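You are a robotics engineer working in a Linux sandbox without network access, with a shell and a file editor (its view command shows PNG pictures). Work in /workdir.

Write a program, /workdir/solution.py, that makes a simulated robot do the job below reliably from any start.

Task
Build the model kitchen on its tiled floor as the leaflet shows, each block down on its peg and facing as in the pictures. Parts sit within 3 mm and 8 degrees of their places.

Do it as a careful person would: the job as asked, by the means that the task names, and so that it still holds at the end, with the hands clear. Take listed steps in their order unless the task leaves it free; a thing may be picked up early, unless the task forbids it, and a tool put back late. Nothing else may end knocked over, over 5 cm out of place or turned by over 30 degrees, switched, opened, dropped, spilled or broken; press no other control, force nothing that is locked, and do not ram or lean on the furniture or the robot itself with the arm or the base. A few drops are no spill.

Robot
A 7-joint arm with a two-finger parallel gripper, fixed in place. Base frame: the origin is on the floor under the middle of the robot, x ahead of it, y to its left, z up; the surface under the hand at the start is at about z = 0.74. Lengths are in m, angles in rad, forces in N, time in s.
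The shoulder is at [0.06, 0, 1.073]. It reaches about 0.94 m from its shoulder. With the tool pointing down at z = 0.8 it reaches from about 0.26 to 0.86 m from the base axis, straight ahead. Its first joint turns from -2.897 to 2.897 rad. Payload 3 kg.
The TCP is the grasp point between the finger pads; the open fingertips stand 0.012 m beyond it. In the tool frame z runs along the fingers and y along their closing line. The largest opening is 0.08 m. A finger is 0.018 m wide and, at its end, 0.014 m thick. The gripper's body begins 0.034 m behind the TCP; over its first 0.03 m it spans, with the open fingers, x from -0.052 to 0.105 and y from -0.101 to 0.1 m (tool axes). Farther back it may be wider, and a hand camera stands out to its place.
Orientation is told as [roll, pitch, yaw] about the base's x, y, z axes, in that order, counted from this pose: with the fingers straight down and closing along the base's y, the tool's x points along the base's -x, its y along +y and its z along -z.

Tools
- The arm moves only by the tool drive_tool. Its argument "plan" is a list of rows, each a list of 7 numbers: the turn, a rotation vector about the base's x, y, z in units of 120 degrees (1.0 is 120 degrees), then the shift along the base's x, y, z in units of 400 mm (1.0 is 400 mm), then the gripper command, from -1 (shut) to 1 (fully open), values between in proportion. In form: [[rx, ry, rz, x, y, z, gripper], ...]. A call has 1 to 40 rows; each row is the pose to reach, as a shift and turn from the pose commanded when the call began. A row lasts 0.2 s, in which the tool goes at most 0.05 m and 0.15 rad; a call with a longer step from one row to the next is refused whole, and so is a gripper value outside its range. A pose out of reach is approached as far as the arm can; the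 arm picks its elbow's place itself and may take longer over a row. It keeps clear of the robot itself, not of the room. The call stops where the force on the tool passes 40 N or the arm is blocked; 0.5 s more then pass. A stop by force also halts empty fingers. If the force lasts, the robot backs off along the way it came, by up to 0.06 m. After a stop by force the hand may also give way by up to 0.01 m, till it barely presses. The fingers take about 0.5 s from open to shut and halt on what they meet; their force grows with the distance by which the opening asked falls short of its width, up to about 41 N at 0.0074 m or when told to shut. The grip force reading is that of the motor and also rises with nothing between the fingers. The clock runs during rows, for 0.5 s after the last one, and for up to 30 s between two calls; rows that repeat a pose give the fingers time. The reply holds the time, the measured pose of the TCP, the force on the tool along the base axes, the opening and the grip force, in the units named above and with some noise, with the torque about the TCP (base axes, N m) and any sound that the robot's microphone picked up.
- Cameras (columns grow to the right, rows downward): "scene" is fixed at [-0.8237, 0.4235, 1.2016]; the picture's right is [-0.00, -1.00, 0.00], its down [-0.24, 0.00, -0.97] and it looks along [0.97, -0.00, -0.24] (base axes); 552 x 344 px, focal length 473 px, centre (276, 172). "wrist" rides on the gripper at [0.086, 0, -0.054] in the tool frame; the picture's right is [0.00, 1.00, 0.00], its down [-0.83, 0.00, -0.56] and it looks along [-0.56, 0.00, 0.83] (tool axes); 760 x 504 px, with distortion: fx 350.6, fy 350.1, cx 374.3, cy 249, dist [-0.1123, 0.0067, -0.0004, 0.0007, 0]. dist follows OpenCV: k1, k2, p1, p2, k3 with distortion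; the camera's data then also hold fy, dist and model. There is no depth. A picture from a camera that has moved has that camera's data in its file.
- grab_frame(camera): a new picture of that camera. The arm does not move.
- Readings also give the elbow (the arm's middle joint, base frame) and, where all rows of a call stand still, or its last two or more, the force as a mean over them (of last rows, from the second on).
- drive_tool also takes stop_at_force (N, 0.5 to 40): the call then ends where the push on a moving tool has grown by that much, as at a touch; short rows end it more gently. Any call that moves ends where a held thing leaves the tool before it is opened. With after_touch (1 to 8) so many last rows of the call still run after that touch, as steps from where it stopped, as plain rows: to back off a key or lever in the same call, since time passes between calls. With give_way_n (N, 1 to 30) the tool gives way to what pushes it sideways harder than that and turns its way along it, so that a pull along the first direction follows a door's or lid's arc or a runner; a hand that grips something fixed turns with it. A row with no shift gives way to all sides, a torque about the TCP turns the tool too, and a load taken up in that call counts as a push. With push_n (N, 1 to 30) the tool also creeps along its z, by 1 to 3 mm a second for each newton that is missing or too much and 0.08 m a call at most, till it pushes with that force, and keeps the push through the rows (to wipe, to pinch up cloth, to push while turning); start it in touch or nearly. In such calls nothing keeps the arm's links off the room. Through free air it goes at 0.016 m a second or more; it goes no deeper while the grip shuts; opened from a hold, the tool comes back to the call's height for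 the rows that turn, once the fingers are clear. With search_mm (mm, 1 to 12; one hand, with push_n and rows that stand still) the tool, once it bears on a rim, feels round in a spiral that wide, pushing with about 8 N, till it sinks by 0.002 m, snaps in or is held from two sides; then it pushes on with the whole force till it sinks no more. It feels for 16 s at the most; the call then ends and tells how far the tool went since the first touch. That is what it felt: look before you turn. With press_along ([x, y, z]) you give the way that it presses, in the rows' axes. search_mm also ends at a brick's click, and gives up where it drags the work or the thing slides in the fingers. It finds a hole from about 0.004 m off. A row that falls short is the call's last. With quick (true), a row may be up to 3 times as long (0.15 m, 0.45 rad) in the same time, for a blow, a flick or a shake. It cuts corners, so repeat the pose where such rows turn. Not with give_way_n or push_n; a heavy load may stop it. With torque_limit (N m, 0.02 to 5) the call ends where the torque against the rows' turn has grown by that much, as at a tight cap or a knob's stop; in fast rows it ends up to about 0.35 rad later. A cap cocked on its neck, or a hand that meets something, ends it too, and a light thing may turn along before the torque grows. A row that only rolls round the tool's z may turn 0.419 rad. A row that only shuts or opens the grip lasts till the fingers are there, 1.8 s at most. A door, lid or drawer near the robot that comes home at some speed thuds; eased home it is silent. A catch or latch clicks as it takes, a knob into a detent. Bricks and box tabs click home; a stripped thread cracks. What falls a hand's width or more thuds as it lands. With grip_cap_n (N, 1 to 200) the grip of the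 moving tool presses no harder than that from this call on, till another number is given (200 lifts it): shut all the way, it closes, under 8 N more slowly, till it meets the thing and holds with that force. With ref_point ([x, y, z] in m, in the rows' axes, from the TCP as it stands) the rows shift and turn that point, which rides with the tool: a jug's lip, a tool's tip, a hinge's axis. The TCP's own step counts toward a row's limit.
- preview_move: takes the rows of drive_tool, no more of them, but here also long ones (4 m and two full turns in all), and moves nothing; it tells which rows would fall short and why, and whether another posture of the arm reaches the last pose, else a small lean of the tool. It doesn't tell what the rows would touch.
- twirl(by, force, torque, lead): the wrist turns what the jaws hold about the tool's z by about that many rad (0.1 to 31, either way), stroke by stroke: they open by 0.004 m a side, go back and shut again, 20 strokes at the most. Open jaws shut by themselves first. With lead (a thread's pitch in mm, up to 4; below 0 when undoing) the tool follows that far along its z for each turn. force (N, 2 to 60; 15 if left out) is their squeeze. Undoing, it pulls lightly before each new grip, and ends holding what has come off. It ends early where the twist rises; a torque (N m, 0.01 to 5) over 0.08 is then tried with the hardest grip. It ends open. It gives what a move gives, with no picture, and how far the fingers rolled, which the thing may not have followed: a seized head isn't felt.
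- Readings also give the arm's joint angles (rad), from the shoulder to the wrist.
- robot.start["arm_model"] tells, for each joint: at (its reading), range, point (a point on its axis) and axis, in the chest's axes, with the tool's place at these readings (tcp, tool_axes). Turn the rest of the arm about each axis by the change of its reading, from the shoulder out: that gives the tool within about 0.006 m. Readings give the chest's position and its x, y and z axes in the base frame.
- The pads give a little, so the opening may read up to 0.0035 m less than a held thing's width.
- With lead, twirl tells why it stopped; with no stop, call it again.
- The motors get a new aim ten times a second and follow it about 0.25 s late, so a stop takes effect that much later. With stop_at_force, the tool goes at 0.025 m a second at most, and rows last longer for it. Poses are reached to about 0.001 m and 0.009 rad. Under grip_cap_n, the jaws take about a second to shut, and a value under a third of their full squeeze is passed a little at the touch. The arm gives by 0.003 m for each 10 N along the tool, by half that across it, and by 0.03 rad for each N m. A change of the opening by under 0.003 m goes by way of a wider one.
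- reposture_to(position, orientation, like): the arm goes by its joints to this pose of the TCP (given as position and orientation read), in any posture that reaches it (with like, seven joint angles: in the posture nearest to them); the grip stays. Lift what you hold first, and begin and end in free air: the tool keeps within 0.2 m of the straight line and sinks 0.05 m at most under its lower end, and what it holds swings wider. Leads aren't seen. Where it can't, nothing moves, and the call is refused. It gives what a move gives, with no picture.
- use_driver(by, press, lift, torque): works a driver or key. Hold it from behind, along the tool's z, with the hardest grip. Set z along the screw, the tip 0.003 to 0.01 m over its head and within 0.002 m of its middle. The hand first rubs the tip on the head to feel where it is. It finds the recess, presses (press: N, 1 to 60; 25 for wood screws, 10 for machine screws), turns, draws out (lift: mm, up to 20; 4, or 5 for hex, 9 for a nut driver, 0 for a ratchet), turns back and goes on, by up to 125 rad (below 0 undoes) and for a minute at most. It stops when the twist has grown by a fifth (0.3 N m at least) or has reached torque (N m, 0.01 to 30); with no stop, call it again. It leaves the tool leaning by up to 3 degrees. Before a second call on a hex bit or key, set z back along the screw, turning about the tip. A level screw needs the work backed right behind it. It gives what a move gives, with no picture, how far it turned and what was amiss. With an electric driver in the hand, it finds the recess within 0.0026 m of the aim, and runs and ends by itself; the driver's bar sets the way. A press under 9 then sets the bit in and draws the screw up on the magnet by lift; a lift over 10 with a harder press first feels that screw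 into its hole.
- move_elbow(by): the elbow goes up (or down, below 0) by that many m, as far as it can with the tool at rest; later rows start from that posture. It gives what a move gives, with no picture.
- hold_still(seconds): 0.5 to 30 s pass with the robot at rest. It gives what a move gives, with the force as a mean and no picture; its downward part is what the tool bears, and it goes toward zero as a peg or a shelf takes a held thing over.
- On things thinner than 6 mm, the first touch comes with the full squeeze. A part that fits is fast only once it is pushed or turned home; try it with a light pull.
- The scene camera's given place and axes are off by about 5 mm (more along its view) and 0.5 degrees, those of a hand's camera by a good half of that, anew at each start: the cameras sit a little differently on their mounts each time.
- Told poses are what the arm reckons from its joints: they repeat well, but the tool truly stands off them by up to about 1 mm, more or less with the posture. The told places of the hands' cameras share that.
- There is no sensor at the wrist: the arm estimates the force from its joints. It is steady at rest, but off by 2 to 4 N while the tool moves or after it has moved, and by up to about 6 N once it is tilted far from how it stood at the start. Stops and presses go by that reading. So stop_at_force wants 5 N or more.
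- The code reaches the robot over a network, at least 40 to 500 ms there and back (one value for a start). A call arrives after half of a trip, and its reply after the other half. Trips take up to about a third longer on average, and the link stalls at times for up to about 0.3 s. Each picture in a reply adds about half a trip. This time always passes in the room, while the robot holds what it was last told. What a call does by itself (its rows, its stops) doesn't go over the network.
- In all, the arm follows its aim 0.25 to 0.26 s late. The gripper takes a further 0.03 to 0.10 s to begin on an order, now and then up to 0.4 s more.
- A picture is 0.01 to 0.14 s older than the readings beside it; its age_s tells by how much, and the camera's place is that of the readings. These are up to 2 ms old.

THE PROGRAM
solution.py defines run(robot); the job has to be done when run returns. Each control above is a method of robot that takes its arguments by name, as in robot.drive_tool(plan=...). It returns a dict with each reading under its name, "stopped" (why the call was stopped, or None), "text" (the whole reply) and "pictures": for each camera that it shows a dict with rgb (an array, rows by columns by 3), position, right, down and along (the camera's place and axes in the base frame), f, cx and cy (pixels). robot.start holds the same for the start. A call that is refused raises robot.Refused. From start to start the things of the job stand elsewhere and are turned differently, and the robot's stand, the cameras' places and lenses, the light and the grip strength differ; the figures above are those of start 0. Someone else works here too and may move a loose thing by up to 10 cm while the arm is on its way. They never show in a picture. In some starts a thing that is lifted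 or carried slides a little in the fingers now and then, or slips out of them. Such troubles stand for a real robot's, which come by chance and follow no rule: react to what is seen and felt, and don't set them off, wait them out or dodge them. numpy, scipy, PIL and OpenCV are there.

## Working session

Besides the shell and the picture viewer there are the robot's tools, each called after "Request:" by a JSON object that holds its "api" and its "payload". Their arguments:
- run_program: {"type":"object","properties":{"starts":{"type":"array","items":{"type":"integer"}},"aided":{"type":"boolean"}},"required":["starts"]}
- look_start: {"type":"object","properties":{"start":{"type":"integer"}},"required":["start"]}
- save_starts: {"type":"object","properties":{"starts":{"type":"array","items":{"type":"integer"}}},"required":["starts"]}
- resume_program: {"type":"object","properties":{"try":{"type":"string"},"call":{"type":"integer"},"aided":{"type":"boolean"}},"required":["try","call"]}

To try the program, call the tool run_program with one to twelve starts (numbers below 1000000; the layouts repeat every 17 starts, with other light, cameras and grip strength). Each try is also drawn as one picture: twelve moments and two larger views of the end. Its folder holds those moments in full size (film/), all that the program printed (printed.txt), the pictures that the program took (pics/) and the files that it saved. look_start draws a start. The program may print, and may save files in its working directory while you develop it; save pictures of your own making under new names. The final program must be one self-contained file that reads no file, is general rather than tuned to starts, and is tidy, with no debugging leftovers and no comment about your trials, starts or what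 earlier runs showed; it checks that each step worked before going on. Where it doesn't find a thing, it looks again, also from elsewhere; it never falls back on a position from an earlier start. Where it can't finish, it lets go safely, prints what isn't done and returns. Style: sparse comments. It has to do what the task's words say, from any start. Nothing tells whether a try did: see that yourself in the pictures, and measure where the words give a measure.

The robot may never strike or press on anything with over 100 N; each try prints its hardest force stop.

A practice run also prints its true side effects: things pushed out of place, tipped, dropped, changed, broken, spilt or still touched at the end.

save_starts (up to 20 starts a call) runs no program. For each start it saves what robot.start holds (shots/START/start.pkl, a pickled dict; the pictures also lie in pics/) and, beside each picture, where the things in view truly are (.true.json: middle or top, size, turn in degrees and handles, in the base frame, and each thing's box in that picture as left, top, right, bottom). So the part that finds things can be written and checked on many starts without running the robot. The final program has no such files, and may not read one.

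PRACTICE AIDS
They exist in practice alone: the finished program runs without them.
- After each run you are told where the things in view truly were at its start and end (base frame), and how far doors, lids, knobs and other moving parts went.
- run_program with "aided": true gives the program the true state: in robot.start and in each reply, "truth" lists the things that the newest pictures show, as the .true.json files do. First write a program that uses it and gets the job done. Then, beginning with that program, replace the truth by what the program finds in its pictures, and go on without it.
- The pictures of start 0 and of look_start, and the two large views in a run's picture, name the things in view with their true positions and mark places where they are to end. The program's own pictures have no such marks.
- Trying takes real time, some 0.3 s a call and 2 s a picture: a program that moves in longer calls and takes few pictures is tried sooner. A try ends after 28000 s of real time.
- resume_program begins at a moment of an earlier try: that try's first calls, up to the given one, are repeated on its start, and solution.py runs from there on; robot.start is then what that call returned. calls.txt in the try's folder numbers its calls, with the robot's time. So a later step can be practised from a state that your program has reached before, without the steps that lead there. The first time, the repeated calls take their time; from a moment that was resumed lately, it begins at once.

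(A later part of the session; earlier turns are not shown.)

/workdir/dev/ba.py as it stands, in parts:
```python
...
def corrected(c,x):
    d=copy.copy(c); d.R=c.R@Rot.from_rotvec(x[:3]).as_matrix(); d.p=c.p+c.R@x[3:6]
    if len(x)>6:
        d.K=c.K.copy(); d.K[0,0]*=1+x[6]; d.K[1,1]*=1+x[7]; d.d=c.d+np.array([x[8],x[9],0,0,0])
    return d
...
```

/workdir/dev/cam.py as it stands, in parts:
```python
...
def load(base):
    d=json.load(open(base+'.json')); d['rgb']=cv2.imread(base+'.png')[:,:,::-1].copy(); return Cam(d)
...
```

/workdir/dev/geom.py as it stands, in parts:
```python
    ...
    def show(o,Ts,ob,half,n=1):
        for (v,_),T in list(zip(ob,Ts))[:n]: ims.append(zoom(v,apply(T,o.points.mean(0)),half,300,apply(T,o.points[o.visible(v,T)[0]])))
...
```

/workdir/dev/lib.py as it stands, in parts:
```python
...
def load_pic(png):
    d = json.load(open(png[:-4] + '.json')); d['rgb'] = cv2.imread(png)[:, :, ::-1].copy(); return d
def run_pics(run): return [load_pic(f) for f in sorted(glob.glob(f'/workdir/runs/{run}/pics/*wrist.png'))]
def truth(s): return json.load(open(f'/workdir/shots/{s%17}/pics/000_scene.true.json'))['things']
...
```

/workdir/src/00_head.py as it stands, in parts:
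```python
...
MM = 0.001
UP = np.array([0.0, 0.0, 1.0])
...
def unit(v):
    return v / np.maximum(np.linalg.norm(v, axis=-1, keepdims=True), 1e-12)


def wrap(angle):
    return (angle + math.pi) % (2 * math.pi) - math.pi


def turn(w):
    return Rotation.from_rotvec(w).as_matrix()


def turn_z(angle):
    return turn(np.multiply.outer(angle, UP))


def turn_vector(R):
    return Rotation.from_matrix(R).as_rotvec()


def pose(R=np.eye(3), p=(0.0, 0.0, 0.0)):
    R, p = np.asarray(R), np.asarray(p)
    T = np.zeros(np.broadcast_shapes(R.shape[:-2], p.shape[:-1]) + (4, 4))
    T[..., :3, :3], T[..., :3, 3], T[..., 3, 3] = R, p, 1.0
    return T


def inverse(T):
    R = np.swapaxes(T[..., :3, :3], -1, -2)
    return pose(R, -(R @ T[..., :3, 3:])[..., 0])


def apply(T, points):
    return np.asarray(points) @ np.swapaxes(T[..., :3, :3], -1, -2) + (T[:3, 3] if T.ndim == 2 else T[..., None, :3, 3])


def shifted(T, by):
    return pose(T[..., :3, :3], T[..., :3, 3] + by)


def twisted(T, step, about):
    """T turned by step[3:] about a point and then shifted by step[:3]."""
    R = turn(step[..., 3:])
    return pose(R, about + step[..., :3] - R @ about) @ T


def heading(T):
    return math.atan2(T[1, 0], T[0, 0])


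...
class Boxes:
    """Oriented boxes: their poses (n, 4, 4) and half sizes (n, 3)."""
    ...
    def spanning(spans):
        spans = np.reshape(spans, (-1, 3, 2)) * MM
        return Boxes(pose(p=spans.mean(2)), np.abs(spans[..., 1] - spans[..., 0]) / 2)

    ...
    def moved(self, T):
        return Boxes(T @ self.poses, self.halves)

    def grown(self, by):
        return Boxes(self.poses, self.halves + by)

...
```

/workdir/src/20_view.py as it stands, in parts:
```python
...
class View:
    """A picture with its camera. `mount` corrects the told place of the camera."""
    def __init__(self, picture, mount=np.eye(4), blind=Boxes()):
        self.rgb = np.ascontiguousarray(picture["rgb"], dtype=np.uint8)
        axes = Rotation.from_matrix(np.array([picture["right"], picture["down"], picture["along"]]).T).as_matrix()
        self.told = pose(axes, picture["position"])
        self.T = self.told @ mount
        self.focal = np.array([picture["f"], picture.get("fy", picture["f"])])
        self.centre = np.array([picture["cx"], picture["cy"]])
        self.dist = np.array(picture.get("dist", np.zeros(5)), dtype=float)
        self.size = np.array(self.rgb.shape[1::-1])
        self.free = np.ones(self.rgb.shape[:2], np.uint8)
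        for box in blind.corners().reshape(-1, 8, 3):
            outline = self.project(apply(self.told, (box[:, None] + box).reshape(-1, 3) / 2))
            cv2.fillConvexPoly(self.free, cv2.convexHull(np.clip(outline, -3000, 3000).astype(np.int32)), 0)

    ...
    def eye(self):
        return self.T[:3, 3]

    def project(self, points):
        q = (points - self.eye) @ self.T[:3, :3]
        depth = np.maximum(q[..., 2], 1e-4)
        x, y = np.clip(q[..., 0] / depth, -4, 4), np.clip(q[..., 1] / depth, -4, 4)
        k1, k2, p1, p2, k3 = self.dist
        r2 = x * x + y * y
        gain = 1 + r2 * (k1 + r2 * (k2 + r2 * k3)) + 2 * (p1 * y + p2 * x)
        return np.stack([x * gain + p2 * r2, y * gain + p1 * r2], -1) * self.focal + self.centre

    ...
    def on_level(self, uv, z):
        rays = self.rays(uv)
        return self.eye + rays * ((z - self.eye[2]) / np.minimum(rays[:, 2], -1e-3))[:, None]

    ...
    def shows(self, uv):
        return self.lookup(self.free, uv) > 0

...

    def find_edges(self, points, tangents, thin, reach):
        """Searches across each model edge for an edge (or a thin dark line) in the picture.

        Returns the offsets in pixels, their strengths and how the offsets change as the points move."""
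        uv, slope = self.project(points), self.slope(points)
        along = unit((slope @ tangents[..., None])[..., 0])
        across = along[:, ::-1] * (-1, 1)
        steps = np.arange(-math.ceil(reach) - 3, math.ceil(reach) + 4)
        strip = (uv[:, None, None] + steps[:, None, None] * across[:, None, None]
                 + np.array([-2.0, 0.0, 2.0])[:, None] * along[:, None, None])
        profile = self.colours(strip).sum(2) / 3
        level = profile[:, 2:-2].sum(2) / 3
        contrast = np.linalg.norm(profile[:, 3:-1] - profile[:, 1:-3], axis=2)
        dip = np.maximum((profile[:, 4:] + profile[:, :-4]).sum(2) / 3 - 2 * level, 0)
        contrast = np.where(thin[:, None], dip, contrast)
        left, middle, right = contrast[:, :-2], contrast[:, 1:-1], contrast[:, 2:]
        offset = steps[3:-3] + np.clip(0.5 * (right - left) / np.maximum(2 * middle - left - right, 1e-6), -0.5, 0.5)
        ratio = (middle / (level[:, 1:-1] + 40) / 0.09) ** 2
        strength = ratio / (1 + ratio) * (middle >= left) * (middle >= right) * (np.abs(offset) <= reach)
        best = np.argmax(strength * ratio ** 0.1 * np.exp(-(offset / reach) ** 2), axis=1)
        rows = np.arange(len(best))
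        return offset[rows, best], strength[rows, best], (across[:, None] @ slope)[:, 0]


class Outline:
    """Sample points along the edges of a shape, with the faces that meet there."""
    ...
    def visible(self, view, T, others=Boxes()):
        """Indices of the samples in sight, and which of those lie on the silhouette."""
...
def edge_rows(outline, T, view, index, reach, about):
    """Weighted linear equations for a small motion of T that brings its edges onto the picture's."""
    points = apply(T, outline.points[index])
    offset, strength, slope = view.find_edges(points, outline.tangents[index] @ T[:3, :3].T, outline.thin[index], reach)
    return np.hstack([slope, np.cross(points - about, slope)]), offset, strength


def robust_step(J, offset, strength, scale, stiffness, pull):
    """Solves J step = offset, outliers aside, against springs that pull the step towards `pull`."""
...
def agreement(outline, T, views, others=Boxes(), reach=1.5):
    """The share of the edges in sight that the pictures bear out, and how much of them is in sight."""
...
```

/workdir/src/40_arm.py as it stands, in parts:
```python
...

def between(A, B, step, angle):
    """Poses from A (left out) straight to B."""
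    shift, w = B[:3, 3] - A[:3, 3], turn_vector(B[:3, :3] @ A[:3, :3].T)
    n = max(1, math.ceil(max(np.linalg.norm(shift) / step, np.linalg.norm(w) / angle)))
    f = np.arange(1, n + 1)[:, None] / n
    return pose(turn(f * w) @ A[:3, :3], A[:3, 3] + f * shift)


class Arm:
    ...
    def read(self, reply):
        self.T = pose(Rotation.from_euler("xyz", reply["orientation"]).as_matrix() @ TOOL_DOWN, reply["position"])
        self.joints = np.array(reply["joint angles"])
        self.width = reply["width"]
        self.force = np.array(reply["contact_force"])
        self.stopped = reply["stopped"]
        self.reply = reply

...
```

View /workdir/pics/a.png

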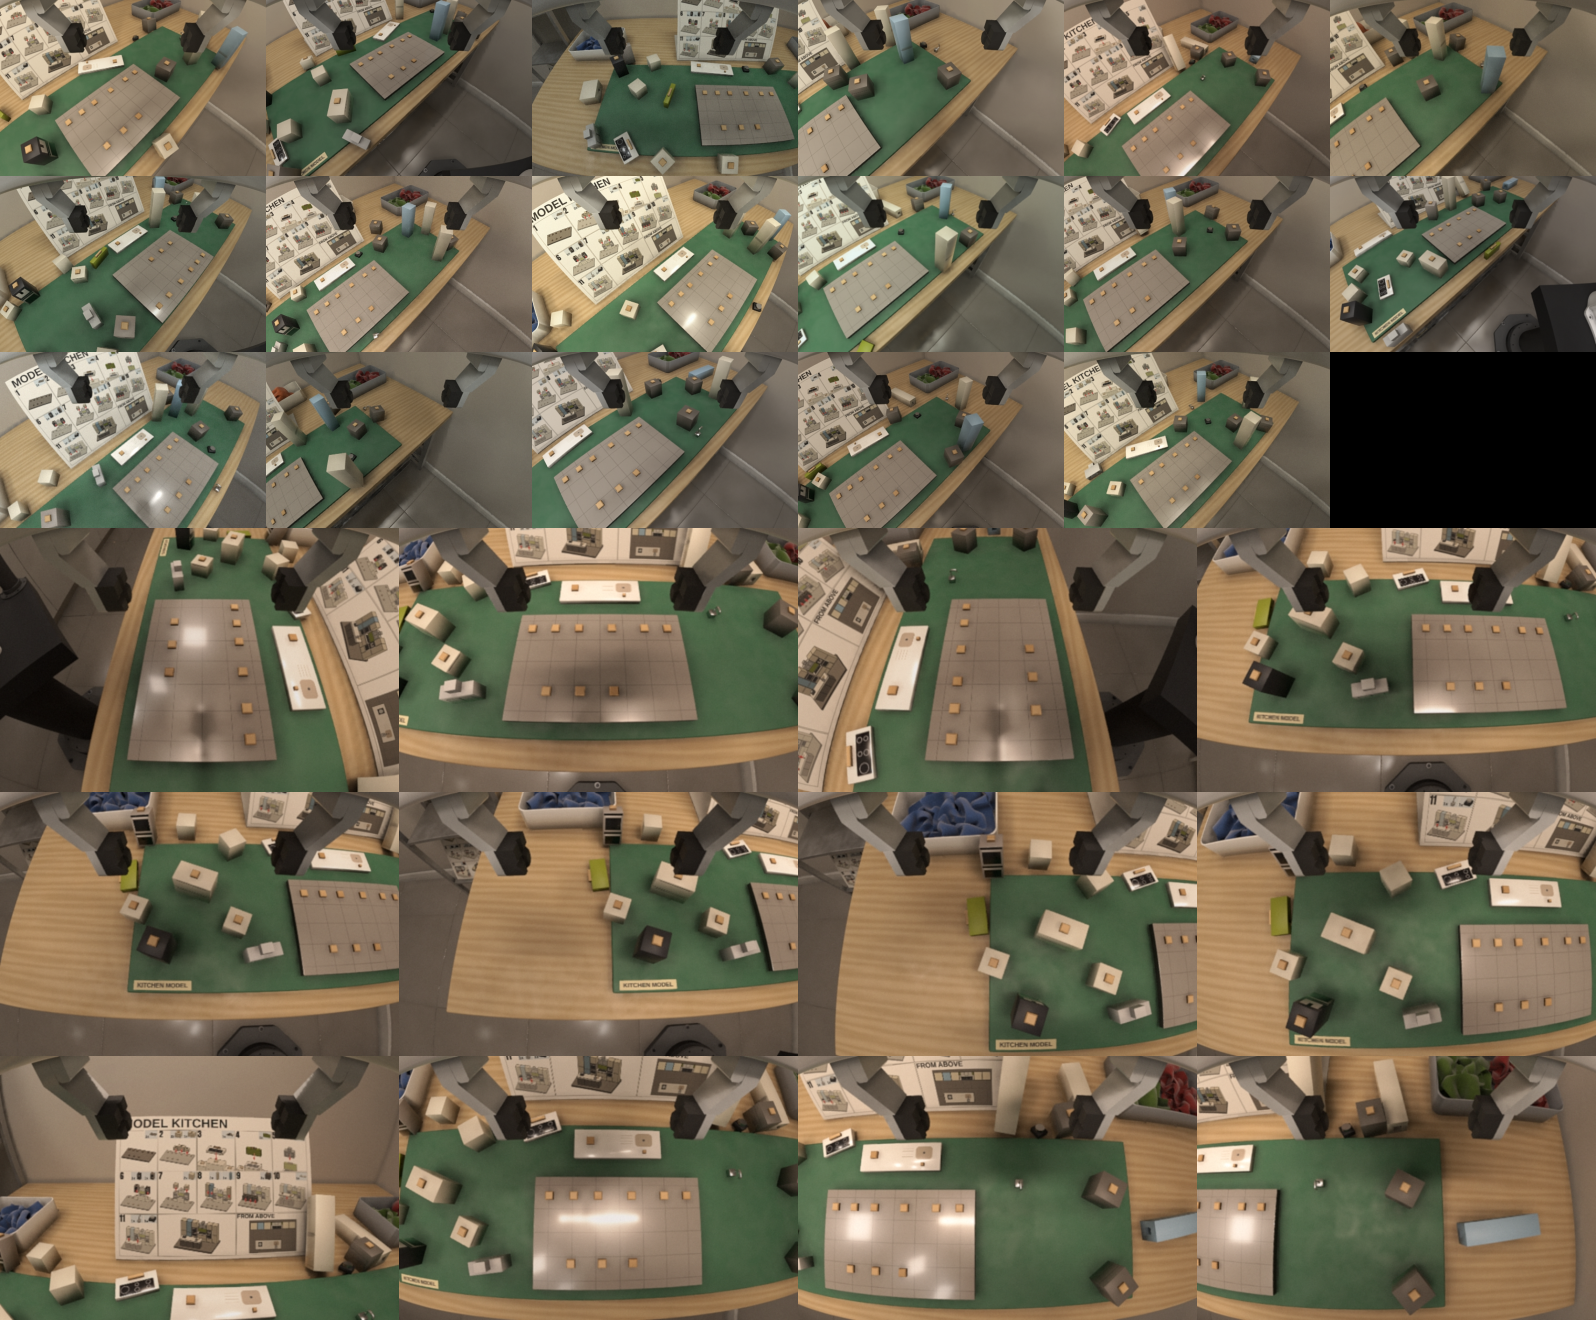

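```bash
cd /workdir; cat dev/geom.py dev/crops.py; cat dev/e3.py | head -50
```

```text
import sys; sys.path.insert(0,'dev')
from lib import *
from scipy.optimize import least_squares
def B(w,d,z0,z1,x=0,y=0): return (x-w/2,x+w/2,y-d/2,y+d/2,z0,z1)
def measure(make,par,obs,spacing=.002,lines=lambda p:(),play=LOOSE,pw=.5,first=(8,5,3,2)):
    names=list(par); x=np.array([par[n] for n in names],float); x0=x.copy()
    O=lambda x,c=None: Outline(Boxes.spanning(make(dict(zip(names,x)))),spacing,lines(dict(zip(names,x))),c)
    o=O(x); counts=o.counts; Ts=[fit(o,T,[v],reaches=first,play=play) for v,T in obs]
    for reach in (4,3,2,2,2):
        o=O(x,counts); D=[(O(x+.01*e,counts).points-o.points)/.01 for e in np.eye(len(x))]
        Js=[];rs=[];ss=[]
        for k,(v,_) in enumerate(obs):
            T=Ts[k]; idx,_s=o.visible(v,T)
            if not len(idx): continue
            J,r,s=edge_rows(o,T,v,idx,reach,T[:3,3])
            A=np.zeros((len(r),len(x)+6*len(obs))); A[:,len(x)+6*k:len(x)+6*k+6]=J
            for i,d in enumerate(D): A[:,i]=(J[:,:3]*(d[idx]@T[:3,:3].T)).sum(1)
            Js.append(A);rs.append(r);ss.append(s)
        st=np.r_[np.full(len(x),pw**2),np.tile((1/play)**2,len(obs))]
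        step=robust_step(np.vstack(Js),np.concatenate(rs),np.concatenate(ss),.3*reach,st,np.r_[x0-x,np.zeros(6*len(obs))])
        x=x+step[:len(x)]; Ts=[twisted(T,step[len(x)+6*k:][:6],T[:3,3]) for k,T in enumerate(Ts)]
    o=O(x,counts)
    print(' '.join(f'{n}={v:.1f}' for n,v in zip(names,x)),'agree',np.round([agreement(o,T,[v])[0] for (v,_),T in zip(obs,Ts)],2))
    return o,Ts
if __name__=='__main__':
    log=pickle.load(open(glob.glob('runs/005*/log.pkl')[0],'rb'))
    m=mount_of(np.load('dev/x004.npy'))
    def obs(ids,z0,yaw=None,p=None):
        return [(View(log[i][4],m),pose(turn_z(log[i][2] if yaw is None else yaw),(*(log[i][1][:2] if p is None else p),z0))) for i in ids]
    pl=np.array([.003,.003,.003,.01,.01,.03])
    peg=lambda p,h:B(p['pw'],p['pd'],h,h+p['ph'],p['px'],p['py'])
    P=dict(pw=14,pd=14,ph=4.5,px=0,py=0)
    ims=[]
    def show(o,Ts,ob,half,n=1):
        for (v,_),T in list(zip(ob,Ts))[:n]: ims.append(zoom(v,apply(T,o.points.mean(0)),half,300,apply(T,o.points[o.visible(v,T)[0]])))
    for name,ids,w,d,h,q in (('wide',range(4),72,40,52,P),('hob',range(4,8),72,40,10,dict(P,pw=30,pd=6,py=13)),('splash',range(8,12),72,14,34,dict(P,pw=30,pd=6)),('low',range(15,18),40,40,33,P),('oven',range(18,21),40,40,70,P),('coffee',range(21,24),40,40,70,P),('island',range(31,35),50,46,51,P),('hood',range(12,15),58,22,36,dict(P,pw=20,pd=16,ph=14,py=3))):
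        print(name,end=': '); ob=obs(ids,.75)
        o,Ts=measure(lambda p:[B(w,p['d'],0,p['h']),peg(p,p['h'])],dict(d=d,h=h,**q),ob,play=pl); show(o,Ts,ob,.05)
    c=np.array([.366,.338,0]);F=turn_z(np.radians(-45))
    V=[View(p,m) for p in run_pics('004_start12')]
    ob=[(l[0],pose(F,c+F@[0,.159,.75])) for l in obs((41,42,43),.75)]+[(V[i],pose(F,c+F@[0,.159,.75])) for i in (12,14)]
    print('top',end=': ');o,Ts=measure(lambda p:[B(p['w'],p['d'],0,p['h']),B(14,14,p['h'],p['h']+4.5,p['sx'],p['sy']),B(p['tw'],p['tw'],p['h'],p['h']+p['th'],p['tx'],p['ty'])],dict(w=156,d=52,h=8,sx=-51,sy=5,tw=7,th=4,tx=47,ty=-15),ob,play=pl); show(o,Ts,ob,.09,3)
    print([np.round(T[2,3],4) for T in Ts])
    ob=obs((35,36,37),.75,np.radians(0),(c+F@[.185,-.0475,0])[:2])
    print('scale',end=': ');o,Ts=measure(lambda p:[B(p['w'],p['w'],0,p['h'])],dict(w=24,h=9),ob,play=pl*[1,1,.3,1,1,9]); show(o,Ts,ob,.03,3)
    ob=obs((38,39,40),.74,np.radians(-45),(c+F@[.081,-.1285,0])[:2]); 
    for v,T in ob: ims.append(zoom(v,T[:3,3]+[0,0,.02],.03))
    save(sheet(ims,6))
    xs=[-120,-78.5,-37,20.5,78,120,-82.5,-31,20.5]
    lines=lambda p:[((x,-94,0),(x,94,0),UP,True) for x in range(-120,121,40)]+[((-144,y,0),(144,y,0),UP,True) for y in range(-80,81,40)]
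    m0=mount_of(np.array([ 0.0024,  0.0036,  0.    , -0.0012,  0.0006,  0.0051]))
    for ob in ([(View(p,m0),pose(F,(.437,.3375,.765))) for p in run_pics('006_start0')[1:4]],[(V[i],pose(F,(.366,.338,.765))) for i in (12,13,14,15)]+[(View(log[i][4],m),pose(F,(.366,.338,.765))) for i in (0,36,38,40)]):
        measure(lambda p:[B(p['w'],p['d'],-p['h'],0)]+[B(p['pw'],p['pw'],0,p['ph'],p[f'x{i}'],p['y0'] if i<6 else p['y1']) for i in range(9)],dict(w=290,d=190,h=15,pw=14,ph=4.5,y0=63,y1=-50.5,**{f'x{i}':x for i,x in enumerate(xs)}),ob,.004,lines,pl)
import sys,glob; sys.path.insert(0,'dev')
from cam import *
def crop(c,p,half,n=330):
    a=p-c.p;d=np.linalg.norm(a);a/=d
    r=np.cross(a,[0,0,1]);r/=np.linalg.norm(r);dn=np.cross(a,r)
    U,V=np.meshgrid(np.linspace(-half,half,n),np.linspace(-half,half,n))
    uv=c.proj(p+U[...,None]*r+V[...,None]*dn).astype(np.float32)
    return cv2.remap(c.rgb,uv[...,0],uv[...,1],cv2.INTER_CUBIC)
def sheet(ims,w):
    ims=list(ims)
    while len(ims)%w: ims.append(np.zeros_like(ims[0]))
    return np.vstack([np.hstack(ims[i:i+w]) for i in range(0,len(ims),w)])
if __name__=='__main__':
    log=pickle.load(open(glob.glob('runs/005*/log.pkl')[0],'rb'))
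    ims=[]
    for i,(name,p,yw,a,pic,_) in enumerate(log):
        half={'tap':.025,'sca':.025,'top':.045,'tal':.08}.get(name[:3],.047)
        if name=='top': half=.09
        im=crop(Cam(pic),p,half,300).copy()
        cv2.putText(im,f'{i} {name[:12]} {(np.degrees(a-yw)+180)%360-180:.0f}',(3,14),0,.5,(255,255,0),1); ims.append(im)
    print(len(ims))
    cv2.imwrite('pics/a.png',sheet(ims[:24],6)[:,:,::-1]);cv2.imwrite('pics/b.png',sheet(ims[24:],6)[:,:,::-1])
def run(robot):
    A = Arm(robot)
    T = robot.start['truth']
    f = [t for t in T if t['name'] == 'model floor'][0]
    c = np.array(f['centre']); c[2] = 0
    F = rz(math.radians(-45))
    items = [(t['name'], np.array(t['centre']), math.radians(t['yaw'])) for t in T[1:]]
    keep = [0, 1, 2, 3, 8, 5, 9, 6, 11, 12, 14]
    items = [items[i] for i in keep]
    items.append(('scale', c + F @ [0.182, -0.05, 0.757], -0.78))
    items.append(('tap', c + F @ [0.083, -0.127, 0.745], -0.78))
    items.append(('top', c + F @ [0.0, 0.165, 0.755], -0.78))
    log = []
    yawc = 0.0
    for name, p, yw in items:
        q = (p - c) @ F
        az = math.atan2(p[1], p[0] - 0.06)
        views = sorted([((yw + k * math.pi / 2 + 0.25 - az + math.pi) % (2 * math.pi) - math.pi) for k in range(4)])
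        for v in views:
            if v > 2.7: v -= 2 * math.pi
            if v < -2.0: v += 2 * math.pi
            if v > 3.6 or v < -2.05: continue
        views = sorted([v if v > -2.0 else v + 2 * math.pi for v in views])
        for v in views:
            if v > 3.55: continue
            a = az + v
            z = 0.92 if q[0] > 0.1 else 0.85
            if 'tall' in name: z = 0.93
            off = (z + 0.054 - p[2]) * 1.15 - 0.086
            tcp = np.array([p[0] - off * math.cos(a), p[1] - off * math.sin(a), z])
            R = rz(a) @ R0
            cs = np.array([[x, y, zz] for x in (-0.052, 0.11) for y in (-0.1, 0.1) for zz in (-0.034,)] + [[0, -.06, .012], [0, .06, .012]]) @ R.T + tcp
            cq = (cs - c) @ F
            if np.any((cq[:, 1] > 0.24 + (cq[:, 2] - 0.747) * 0.568) & (abs(cq[:, 0]) < 0.35)): continue
            if np.hypot(tcp[0], tcp[1]) > 0.85: continue
            if np.linalg.norm(tcp[:2] - A.p[:2]) > 0.2: A.move([A.p[0], A.p[1], 0.95])
            while abs(a - yawc) > 2.5:
                yawc += math.copysign(2, a - yawc); A.move(A.p, rz(yawc) @ R0)
            A.move([tcp[0], tcp[1], max(z, A.p[2])], R); yawc = a
            r = A.move(tcp, R)
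            if r['stopped']: print(name, r['stopped'])
            pic = robot.grab_frame(camera='wrist')
            log.append((name, p, yw, a, pic['pictures']['wrist'], pic['truth']))
    pickle.dump(log, open('log.pkl', 'wb'))
    print(sorted({t['name'] for l in log for t in l[5]}))
    for l in log[-8:]:
        for t in l[5]:
            if not any(t['name'] == u['name'] for u in T): print(t)
```

```bash
cd /workdir; cat > src/35_chain.py <<'E'


# ---------------------------------------------------------------- the arm

TOOL_DOWN = np.diag([-1.0, 1.0, -1.0])
CAMERA = pose(Rotation.from_matrix([[0, -0.826, -0.5637], [1, 0, 0], [0, -0.5637, 0.826]]).as_matrix(), (0.086, 0, -0.054))
WIDEST = 0.08
TIP = 0.0123
BODY = Boxes.spanning([(-23, 23, -101, 101, -62, -34), (-32, 32, -104, 104, -108, -62), (-52, -23, -17, 17, -81, -43),
                       (30, 75, -6, 6, -97, -68), (73, 110, -14, 14, -83, -46), (-45, 45, -86, 104, -146, -108),
                       (-48, 48, -48, 48, -290, -146)])


def fingers(opening):
    w = opening / 2 / MM
    return Boxes.spanning([(-x, x, s * (w + a), s * (w + b), z0, z1) for s in (-1, 1) for x, a, b, z0, z1 in
                           ((9, 0, 14.5, -6, TIP / MM), (10, 4, 21, -14, -5), (11, 9, 27, -34, -14))])


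def hand(opening):
    return BODY + fingers(opening)


def reading_pose(reply):
    return pose(Rotation.from_euler("xyz", reply["orientation"]).as_matrix() @ TOOL_DOWN, reply["position"])


class Chain:
    """The arm's kinematics, for many poses at once."""

    def __init__(self, start):
        model, chest = start["arm_model"], pose(np.transpose(start["chest axes"]), start["chest position"])
        self.at, self.range = np.array(model["at"]), np.array(model["range"])
        self.range[3, 0] = 0.66
        self.points, self.axes = apply(chest, model["point"]), np.array(model["axis"]) @ chest[:3, :3].T
        self.tool = reading_pose(start)
        self.shoulder = self.points[1]

    def forward(self, q):
        R, p, points, axes = np.eye(3), np.zeros((len(q), 3)), [], []
        for point, axis, angle in zip(self.points, self.axes, (q - self.at).T):
            points.append(p + R @ point)
            axes.append(np.broadcast_to(R @ axis, p.shape))
            K = np.cross(np.eye(3), axis)
            R = R @ (np.eye(3) + np.sin(angle)[:, None, None] * K + (1 - np.cos(angle))[:, None, None] * (K @ K))
            p = points[-1] - R @ point
        return pose(R, p) @ self.tool, np.stack(points, 1), np.stack(axes, 1)

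    def bearing(self, T):
        offset = T[..., :3, 3] - self.shoulder
        return np.arctan2(offset[..., 1], offset[..., 0])

    def split(self, T):
        """An orientation as a turn about the vertical, within the wrist's range, and a lean after it."""
        z = T[..., :3, 2]
        lean = unit(np.cross(-UP, z)) * np.arccos(np.clip(-z[..., 2:], -1, 1))
        upright = turn(-lean) @ T[..., :3, :3] @ TOOL_DOWN
        middle = self.bearing(T) - self.range[6].mean()
        return middle + wrap(np.arctan2(upright[..., 1, 0], upright[..., 0, 0]) - middle), lean

    def solve(self, T):
        """For each pose: how far the joints stay from their ends (below 0: out of reach), and the arm's points."""
        q = np.tile([0.0, 0.55, 0.0, 1.7, 0.0, 0.9, 0.0], (len(T), 1))
        q[:, 0] = self.bearing(T)
        q[:, 6] = q[:, 0] - self.split(T)[0]
        ease = np.array([1.0, 1.0, 0.25, 1.0, 0.6, 1.0, 1.0])
        for i in range(16):
            now, points, axes = self.forward(q)
            error = np.hstack([T[:, :3, 3] - now[:, :3, 3], 0.3 * turn_vector(T[:, :3, :3] @ np.swapaxes(now[:, :3, :3], 1, 2))])
            J = np.concatenate([np.cross(axes, now[:, None, :3, 3] - points), 0.3 * axes], 2)
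            pull = -q * np.array([0, 0, 0.5, 0, 0.2, 0, 0]) * (i < 12)
            gram = np.swapaxes(J, 1, 2) @ (J * ease[:, None]) + np.eye(6) * (2e-3 if i < 4 else 5e-5)
            rest = error - (pull[:, None] @ J)[:, 0]
            q = q + np.clip(pull + ease * (J @ np.linalg.solve(gram, rest[..., None]))[..., 0], -0.4, 0.4)
            q[:, 3] = np.maximum(q[:, 3], 0.55)
        slack = np.minimum(q - self.range[:, 0], self.range[:, 1] - q).min(1)
        self.q = q
        return np.where(np.linalg.norm(error, axis=1) < 0.002, slack, -1.0), points
E
cat > /tmp/a.py <<'E'
import sys; sys.path.insert(0,'dev')
from lib import *
import re,ast
C=Chain(pickle.load(open('shots/0/start.pkl','rb')))
Ts=[];qs=[]
for r in ('007_start0',):
    for e in pickle.load(open(f'runs/{r}/log.pkl','rb')):
        if isinstance(e[1],str):
            d={l.split(': ')[0]:l.split(': ')[1] for l in e[1].split('\n') if ': ' in l}
            Ts.append(reading_pose({k:ast.literal_eval(d[k]) for k in('position','orientation')})); qs.append(ast.literal_eval(d['joint angles']))
Ts=np.array(Ts); t=time.time(); s,p=C.solve(Ts); print(time.time()-t)
for a,b,c in zip(qs,C.q,s): print(np.round(a,2),np.round(b,2),round(c,2))
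t=time.time(); C.solve(np.tile(Ts,(50,1,1))); print(time.time()-t)
E
python3 - <<'E'
s=open('/workdir/src/40_arm.py').read()
s=s[s.index('def between'):]
s=s.replace('''pose(Rotation.from_euler("xyz", reply["orientation"]).as_matrix() @ TOOL_DOWN, reply["position"])''','reading_pose(reply)')
open('/workdir/src/40_arm.py','w').write('\n\n'+s)
E
python3 /tmp/a.py
```

```text
0.01570892333984375
[ 0.7   0.48  0.02  2.31 -0.03  0.35 -0.03] [ 0.73  0.48 -0.    2.31 -0.    0.35 -0.05] 0.72
[ 0.58  0.6   0.14  2.52  0.04 -0.57 -0.14] [ 0.69  0.59  0.02  2.52 -0.08 -0.57 -0.01] 0.01
[ 0.51  0.32  0.21  2.66 -0.02 -0.58 -0.09] [ 0.68  0.31  0.01  2.66 -0.12 -0.58  0.03] -0.0
[ 0.49  0.31  0.22  2.66 -0.03 -0.57 -0.08] [ 0.67  0.3   0.01  2.65 -0.14 -0.58  0.04] -0.0
[ 0.44  0.31  0.28  2.65 -0.   -0.57 -0.11] [ 0.66  0.3   0.01  2.65 -0.15 -0.57  0.05] 0.0
[ 0.44  0.31  0.28  2.65 -0.   -0.56 -0.11] [ 0.67  0.3   0.01  2.65 -0.14 -0.57  0.04] 0.01
[ 0.64  0.55  0.09  2.08 -0.09  0.81  0.01] [ 0.74  0.55 -0.    2.08 -0.02  0.81 -0.04] 0.95
[ 0.64  0.65  0.11  1.91 -0.09  1.09  0.02] [ 0.74  0.64 -0.    1.91 -0.02  1.09 -0.03] 1.09
[ 0.64  0.77  0.12  1.7  -0.1   1.38  0.02] [ 0.74  0.77 -0.    1.7  -0.03  1.38 -0.03] 0.96
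[ 0.64  0.88  0.12  1.54 -0.11  1.58  0.03] [ 0.75  0.87 -0.    1.54 -0.03  1.58 -0.03] 0.86
[ 0.34  0.52  0.3   2.22  0.62  0.61 -0.73] [ 0.56  0.51  0.08  2.2   0.77  0.67 -0.83] 0.83
[ 0.79  0.5   0.03  2.22 -0.92  0.66  0.84] [ 0.91  0.5  -0.09  2.23 -0.86  0.62  0.8 ] 0.81
[ 0.2   0.55  0.34  2.14  0.79  0.89 -0.91] [ 0.46  0.53  0.07  2.13  0.92  0.98 -0.98] 0.91
[ 0.86  0.51  0.08  2.16 -1.07  0.99  1.  ] [ 1.    0.51 -0.08  2.17 -1.01  0.93  0.97] 0.87
0.09750914573669434
```

```bash
cd /workdir; sed -i '/self.q = q/d' src/35_chain.py; cat > /tmp/a.py <<'E'
import sys; sys.path.insert(0,'dev')
from lib import *
for s in range(0,17,2):
    p=load_pic(f'/workdir/shots/{s}/pics/000_wrist.png'); st=pickle.load(open(f'shots/{s}/start.pkl','rb'))
    v=View(p); M=inverse(reading_pose(st))@v.told
    print(s,p['f'],p['cx'],p['cy'],p['dist'],M[:3,3],M[:3,2],p['rgb'].shape)
E
python3 /tmp/a.py
```

```text
0 350.6 374.3 249.0 [-0.1123, 0.0067, -0.0004, 0.0007, 0] [ 0.0871 -0.0005 -0.0546] [-0.5637  0.0007  0.826 ] (504, 760, 3)
2 350.6 374.3 249.0 [-0.1123, 0.0067, -0.0004, 0.0007, 0] [ 0.0853 -0.0005 -0.0545] [-0.5621 -0.0006  0.8271] (504, 760, 3)
4 350.6 374.3 249.0 [-0.1123, 0.0067, -0.0004, 0.0007, 0] [ 0.0853 -0.0005 -0.0547] [-0.5627 -0.0006  0.8266] (504, 760, 3)
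6 350.6 374.3 249.0 [-0.1123, 0.0067, -0.0004, 0.0007, 0] [ 0.0873 -0.0001 -0.0547] [-0.5635 -0.      0.8261] (504, 760, 3)
8 350.6 374.3 249.0 [-0.1123, 0.0067, -0.0004, 0.0007, 0] [ 0.0869 -0.0004 -0.0546] [-0.5612  0.0004  0.8277] (504, 760, 3)
10 350.6 374.3 249.0 [-0.1123, 0.0067, -0.0004, 0.0007, 0] [ 0.0857 -0.0009 -0.0547] [-0.5624 -0.0009  0.8269] (504, 760, 3)
12 350.6 374.3 249.0 [-0.1123, 0.0067, -0.0004, 0.0007, 0] [ 0.0872 -0.0004 -0.0546] [-0.5633  0.0009  0.8263] (504, 760, 3)
14 350.6 374.3 249.0 [-0.1123, 0.0067, -0.0004, 0.0007, 0] [ 0.0872  0.0007 -0.0543] [-0.562  -0.0008  0.8272] (504, 760, 3)
16 350.6 374.3 249.0 [-0.1123, 0.0067, -0.0004, 0.0007, 0] [ 0.0868 -0.0004 -0.0545] [-0.563  -0.0021  0.8264] (504, 760, 3)
```

```bash
cd /workdir; cat > /tmp/a.py <<'E'
import sys; sys.path.insert(0,'dev')
from lib import *
L=pickle.load(open('runs/008_start12/log.pkl','rb'))
for e in L:
    if isinstance(e[1],dict):
        v=View(e[1]); M=inverse(CAMERA)@inverse(e[2])@v.told
        print(e[0],M[:3,3]*1000,turn_vector(M[:3,:3])*1000, e[1].get('age_s'))
print(L[0][1]['position'],L[0][1]['right'],L[0][1].keys())
E
python3 /tmp/a.py
```

```text
cal [ 0.9421  0.301  -0.437 ] [ 1.887  -0.7524  0.5899] 0.035
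cal [ 0.1786 -0.509  -1.4989] [ 0.6146  0.5848 -0.5961] 0.035
cal [-1.1989 -0.3045 -0.8426] [ 1.4048  1.8305 -0.4436] 0.048
cal [ 0.1036 -0.2242 -0.8155] [ 1.3179 -0.6021  0.8239] 0.024
hover [-1.2648 -0.6519 -1.0881] [ 0.4    -0.3546  0.5947] 0.038
hover [-0.8759 -0.054  -0.6402] [1.2586 2.408  0.4612] 0.033
seated [-1.152  -0.367  -0.8908] [1.1929 1.4361 0.646 ] 0.024
released [-0.7624 -0.7776 -0.4777] [-0.4083 -0.6495 -0.5452] 0.03
held0 [ 0.2491 -0.5708 -1.1593] [ 0.3319 -0.3532  0.3396] 0.048
held1 [-0.0093 -0.601  -1.0598] [ 1.381   0.1199 -1.2197] 0.036
held2 [ 0.0127 -0.7651 -1.3095] [ 0.1657  0.1615 -1.3115] 0.024
held0 [ 0.2452 -0.5775 -1.3008] [ 1.3343 -0.3377 -0.3917] 0.037
held1 [-0.0838 -0.4555 -1.2176] [ 1.5696 -0.2242 -0.0079] 0.032
held2 [ 0.0543 -0.4249 -1.3176] [ 1.6567 -0.3078 -0.0096] 0.03
held0 [ 0.2503 -0.4763 -1.2035] [ 0.4401 -0.1545 -0.6529] 0.053
held1 [ 0.2835 -0.5747 -0.9076] [ 0.3883 -0.868   0.0492] 0.024
held2 [ 0.2523 -0.5763 -1.1505] [ 0.2899 -0.8521  0.0491] 0.032
held0 [-0.1708 -0.7799 -1.061 ] [ 0.7268 -0.1123 -0.1665] 0.045
held1 [-0.0946 -1.0948 -1.1867] [-0.6501  0.17   -0.0219] 0.053
held2 [-0.0418 -1.1079 -1.3172] [-0.663   0.0861  0.0001] 0.021
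scale [-1.1542  0.0638 -0.9624] [2.9645 2.4963 0.4752] 0.033
scale [-0.5923 -0.1068 -1.0092] [1.6782 0.3812 1.9098] 0.025
scale [-0.4407 -0.3795 -1.5907] [ 1.805  -0.9675  0.6903] 0.051
scale [ 0.6836 -0.8988 -1.0102] [ 1.0667 -1.7235  0.5816] 0.033
scale [ 1.2476 -0.1022 -0.7933] [ 1.1898 -0.9089 -0.2031] 0.032
scale [ 1.1089  0.2643 -0.3723] [ 0.6731 -0.9612  0.7275] 0.021
scale [ 0.5918  0.779  -0.0542] [1.5827 0.1114 0.394 ] 0.036
top [ 0.7438 -0.5947 -1.0095] [-0.5082 -0.5184 -2.3543] 0.03
top [ 0.5464 -0.5334 -1.1355] [ 0.3627  0.9492 -1.7156] 0.039
top [-0.6306 -0.3589 -1.0894] [ 0.1029  1.7496 -1.1446] 0.024
top [ 1.0117 -0.1296 -0.6335] [ 0.9222 -0.9626  0.3704] 0.051
top [ 0.1583 -0.8739 -0.8085] [ 1.3725 -0.1383 -1.7843] 0.023
top [-0.4889 -0.7917 -1.3286] [ 1.229   0.1992 -1.2093] 0.039
[0.4683 0.2341 1.009 ] [-0.7093 -0.7049 -0.0003] dict_keys(['position', 'right', 'down', 'along', 'f', 'cx', 'cy', 'fy', 'dist', 'model', 'age_s', 'rgb'])
```

```bash
cd /workdir
cat > src/10_parts.py <<'E'


# ---------------------------------------------------------------- the kit and its leaflet (sizes in mm)

def block(width, depth, low, high, x=0.0, y=0.0):
    return x - width / 2, x + width / 2, y - depth / 2, y + depth / 2, low, high


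def peg(level, x=0.0, y=0.0, width=14, depth=14):
    return block(width, depth, level, level + 5, x, y)


ROW, ISLAND_ROW, MIDDLE, ISLAND_MIDDLE = 62.0, -50.0, 20.5, -30.5
FLOOR_PEGS = [(x, ROW) for x in (-118.5, -77.5, -36.5, MIDDLE, 77.5, 118.5)] + [(ISLAND_MIDDLE + x, ISLAND_ROW) for x in (-51, 0, 51)]
FLOOR = Boxes.spanning([block(290, 190, -15, 0)] + [peg(0, x, y) for x, y in FLOOR_PEGS])
TILE_LINES = ([((x, -94, 0), (x, 94, 0), UP, True) for x in range(-120, 121, 40)]
              + [((-144, y, 0), (144, y, 0), UP, True) for y in range(-80, 81, 40)])
MAT_LEVEL, TABLE_LEVEL = -0.015, -0.025
LEAFLET = Boxes.spanning(block(420, 3, 0, 300, y=1.5))
E
python3 - <<'E'
s=open('/workdir/src/20_view.py').read()
s=s.replace('''        r2 = x * x + y * y
''','''        r2 = np.minimum(x * x + y * y, 2.6)
''')
s=s.replace('''        self.free = np.ones(self.rgb.shape[:2], np.uint8)
''','''        self.free = cv2.circle(np.zeros(self.rgb.shape[:2], np.uint8), self.centre.astype(int), int(1.17 * self.focal[0]), 1, -1)
''')
s=s.replace('''    def find_edges(''','''    def flattened(self, T, xs, ys):
        """The picture laid onto the plane z = 0 of a frame, and where it shows that plane."""
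        uv = self.project(apply(T, grid(xs, ys, [0.0])[:, :, 0]))
        return self.colours(uv), self.shows(uv)

    def find_edges(''')
open('/workdir/src/20_view.py','w').write(s)
s=open('/workdir/src/00_head.py').read()
s=s.replace('''def heading(T):''','''def grid(*axes):
    return np.stack(np.meshgrid(*axes, indexing="ij"), -1)


def heading(T):''')
open('/workdir/src/00_head.py','w').write(s)
s=open('/workdir/src/35_chain.py').read()
s=s.replace('''CAMERA = pose(Rotation.from_matrix([[0, -0.826, -0.5637], [1, 0, 0], [0, -0.5637, 0.826]]).as_matrix(), (0.086, 0, -0.054))
''','')
open('/workdir/src/35_chain.py','w').write(s)
E
cat >> dev/lib.py <<'E'

CAMERA = pose(Rotation.from_matrix([[0, -0.8265, -0.5629], [1, 0, 0], [0, -0.5629, 0.8265]]).as_matrix(), (0.0864, 0, -0.0545))
def blind(w=.08): return fingers(w).grown(.002).moved(inverse(CAMERA))
E
cat > src/25_bench.py <<'E'


# ---------------------------------------------------------------- the bench

FLOOR_OUTLINE = Outline(FLOOR, 0.005, TILE_LINES)


def tint(rgb):
    """Red and blue against green, as logarithms, and the logarithm of green."""
    r, g, b = np.moveaxis(np.log(np.asarray(rgb, np.float32) + 6), -1, 0)
    return np.stack([r - g, b - g, g], -1)


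def find_floor(view, level):
    """The pose of the tiled floor, from the pattern of its orange pegs, and how clearly its faintest pegs show."""
    cell = 0.003
    axis = np.arange(-0.45, 0.45, cell)
    frame = pose(p=view.on_level(view.centre, level + 0.005)[0])
    colours, seen = view.flattened(frame, axis, axis)
    warmth = tint(colours) @ np.float32([1, -1, 0])
    spots = np.clip(cv2.GaussianBlur(warmth, (0, 0), 1.3) - ndimage.maximum_filter(
        cv2.GaussianBlur(warmth, (0, 0), 1.0), footprint=np.abs(np.hypot(*np.mgrid[-7:8, -7:8]) - 6.3) < 0.5), 0, 0.25)
    spots = np.pad(cv2.dilate(spots * seen, np.ones((3, 3))) + cv2.GaussianBlur(spots * seen, (0, 0), 1.2), 50)
    pegs, n, best = np.column_stack([FLOOR_PEGS, np.zeros(9)]) * MM, len(axis), (-1, None, None)
    for yaw in np.radians(np.arange(0, 360, 2)):
        values = np.array([spots[i:i + n, j:j + n] for i, j, _ in np.rint(pegs @ turn_z(yaw).T / cell).astype(int) + 50])
        i, j = np.unravel_index(values.sum(0).argmax(), (n, n))
        if values[:, i, j].sum() > best[0]:
            best = values[:, i, j].sum(), np.sort(values[:, i, j])[1], frame @ pose(turn_z(yaw), (axis[i], axis[j], -0.005))
    return best[2], best[1]


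def calibrate(views, floor, level_known):
    """Finds the camera's error on its mount together with the floor's pose; the views are corrected."""
    mount, total = inverse(views[0].told) @ views[0].T, np.zeros(12)
    play = np.r_[0.02, 0.02, 1e-5 if level_known else 0.01, 1e-4, 1e-4, 0.1, np.full(3, 0.005), np.full(3, 0.008)]
    for reach in (10, 7, 5, 3, 2, 2):
        rows = []
        for view in views:
            index = FLOOR_OUTLINE.visible(view, floor)[0]
            J, offset, strength = edge_rows(FLOOR_OUTLINE, floor, view, index, reach, floor[:3, 3])
            about_eye = J[:, 3:] + np.cross(floor[:3, 3] - view.eye, J[:, :3])
            rows.append((np.hstack([J, -J[:, :3] @ view.T[:3, :3], -about_eye @ view.T[:3, :3]]), offset, strength))
        step = robust_step(*(np.concatenate(column) for column in zip(*rows)), 0.4 * reach, (3 / play) ** 2, -total)
        floor, mount, total = twisted(floor, step[:6], floor[:3, 3]), mount @ pose(turn(step[9:]), step[6:9]), total + step
        for view in views:
            view.T = view.told @ mount
    return floor, mount


def is_green(rgb):
    t = tint(rgb)
    return (t[..., 0] < -0.22) & (t[..., 1] < -0.1) & (t[..., 1] > t[..., 0] - 0.25)


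def find_mat(views, floor, shoulder):
    """The mat as a box; its x runs along the bench and its y away from the robot."""
    axis = np.arange(-0.7, 0.7, 0.004)
    frame = shifted(floor, UP * MAT_LEVEL)
    green = seen = 0
    for view in views:
        colours, shown = view.flattened(frame, axis, axis)
        green, seen = green + (is_green(colours) & shown), seen + shown
    cells = grid(axis, axis)
    mask = ndimage.binary_opening(green > 0.3 * np.maximum(seen, 1), iterations=2)
    labels = ndimage.label(mask | (np.abs(cells) < FLOOR.halves[0, :2] + 0.03).all(2))[0]
    centre, size, angle = cv2.minAreaRect(cells[mask & (labels == labels[len(axis) // 2, len(axis) // 2])].astype(np.float32))
    T = frame @ pose(turn_z(math.radians(angle + 90 * (size[1] > size[0]))), (*centre, 0))
    if T[:3, 1] @ (T[:3, 3] - shoulder) < 0:
        T = T @ pose(turn_z(math.pi))
    return Boxes(shifted(T, -0.005 * UP), (max(size) / 2, min(size) / 2, 0.005))
E
cat > /tmp/a.py <<'E'
import sys; sys.path.insert(0,'dev')
from lib import *
for s in (0,1,2,4,5,6,7,8):
    V=[View(p,blind=blind()) for p in run_pics(f'006_start{s}')[1:]]
    t=time.time(); F,q=find_floor(V[9],.765); t1=time.time()-t
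    F2,m=calibrate(V[:3]+[V[9]],F,True); t2=time.time()-t
    mat=find_mat(V[:3]+[V[9]],F2,np.array([.06,0,1])); t3=time.time()-t
    tr=truth(s)[0]
    print(s,round(q,2),F[:3,3],F2[:3,3],round(np.degrees(heading(F2)),2),tr['centre'],tr['yaw'],m[:3,3]*1000,turn_vector(m[:3,:3])*1000,np.round([agreement(FLOOR_OUTLINE,F2,[v])[0] for v in V[:4]],2),np.round([t1,t2,t3],1))
    print('   mat',(inverse(F2)@mat.poses[0])[:3,3],np.degrees(heading(mat.poses[0])),mat.halves*2)
E
python3 /tmp/a.py
```

```text
0 0.42 [0.4369 0.3358 0.765 ] [0.4366 0.3376 0.765 ] -44.97 [0.437, 0.338, 0.76] -45.0 [-0.9917  0.452   4.9611] [ 2.4936  3.6863 -0.9715] [0.65 0.73 0.72 0.29] [0.1 0.3 0.4]
   mat [-0.     0.042 -0.02 ] -44.97400176089269 [[0.888 0.316 0.01 ]]
1 0.43 [0.5063 0.3316 0.765 ] [0.5062 0.3328 0.765 ] -45.73 [0.505, 0.333, 0.76] -46.0 [ 0.6113 -3.1807  3.4336] [-4.1297  0.0142 -1.8167] [0.69 0.72 0.75 0.33] [0.1 0.3 0.3]
   mat [-0.008  0.04  -0.02 ] -45.727168051002174 [[0.912 0.312 0.01 ]]
2 0.4 [ 0.5569 -0.0691  0.765 ] [ 0.5568 -0.0671  0.765 ] -91.34 [0.556, -0.066, 0.76] -91.0 [ 2.6159  0.1013 -3.0141] [ 0.9241  4.4503 -3.2411] [0.65 0.66 0.72 0.41] [0.2 0.5 0.5]
   mat [-0.0001  0.0383 -0.02  ] -91.62145697088307 [[0.8961 0.3196 0.01  ]]
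4 0.39 [0.4   0.37  0.765] [0.4027 0.3727 0.765 ] -44.91 [0.402, 0.373, 0.76] -45.0 [-0.0711  2.0439  3.4461] [-0.638  -1.1256  2.178 ] [0.61 0.65 0.64 0.4 ] [0.1 0.3 0.3]
   mat [-0.004  0.042 -0.02 ] -44.913752952307696 [[0.888 0.316 0.01 ]]
5 0.42 [0.4036 0.3694 0.765 ] [0.4027 0.3717 0.765 ] -44.97 [0.402, 0.373, 0.76] -45.0 [ 0.4796  1.1195 -1.2804] [-0.9645  3.6053 -0.973 ] [0.59 0.62 0.64 0.44] [0.1 0.3 0.3]
   mat [-0.     0.042 -0.02 ] -44.97024168927415 [[0.888 0.316 0.01 ]]
6 0.41 [0.4175 0.3266 0.765 ] [0.4194 0.3243 0.765 ] 134.85 [0.42, 0.324, 0.76] 135.0 [-1.6204  0.8677 -4.248 ] [0.2824 1.2166 0.6385] [0.66 0.74 0.71 0.33] [0.1 0.3 0.4]
   mat [-0.0013 -0.0623 -0.02  ] -45.78205650803239 [[0.893  0.3228 0.01  ]]
7 0.41 [0.4723 0.3033 0.765 ] [0.4714 0.3028 0.765 ] -45.02 [0.472, 0.303, 0.76] -45.0 [-0.2482 -0.865  -1.9534] [-0.4483  1.0147 -0.561 ] [0.71 0.76 0.78 0.7 ] [0.1 0.3 0.3]
   mat [ 0.    0.04 -0.02] -45.01724121729822 [[0.888 0.312 0.01 ]]
8 0.41 [0.4024 0.2995 0.765 ] [0.4004 0.3022 0.765 ] -45.0 [0.402, 0.303, 0.76] -45.0 [ 1.0234 -0.4303  1.6387] [-3.2663  0.1684  3.6391] [0.69 0.74 0.77 0.48] [0.1 0.3 0.4]
   mat [-0.004  0.04  -0.02 ] -44.998696434890995 [[0.896 0.312 0.01 ]]
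```

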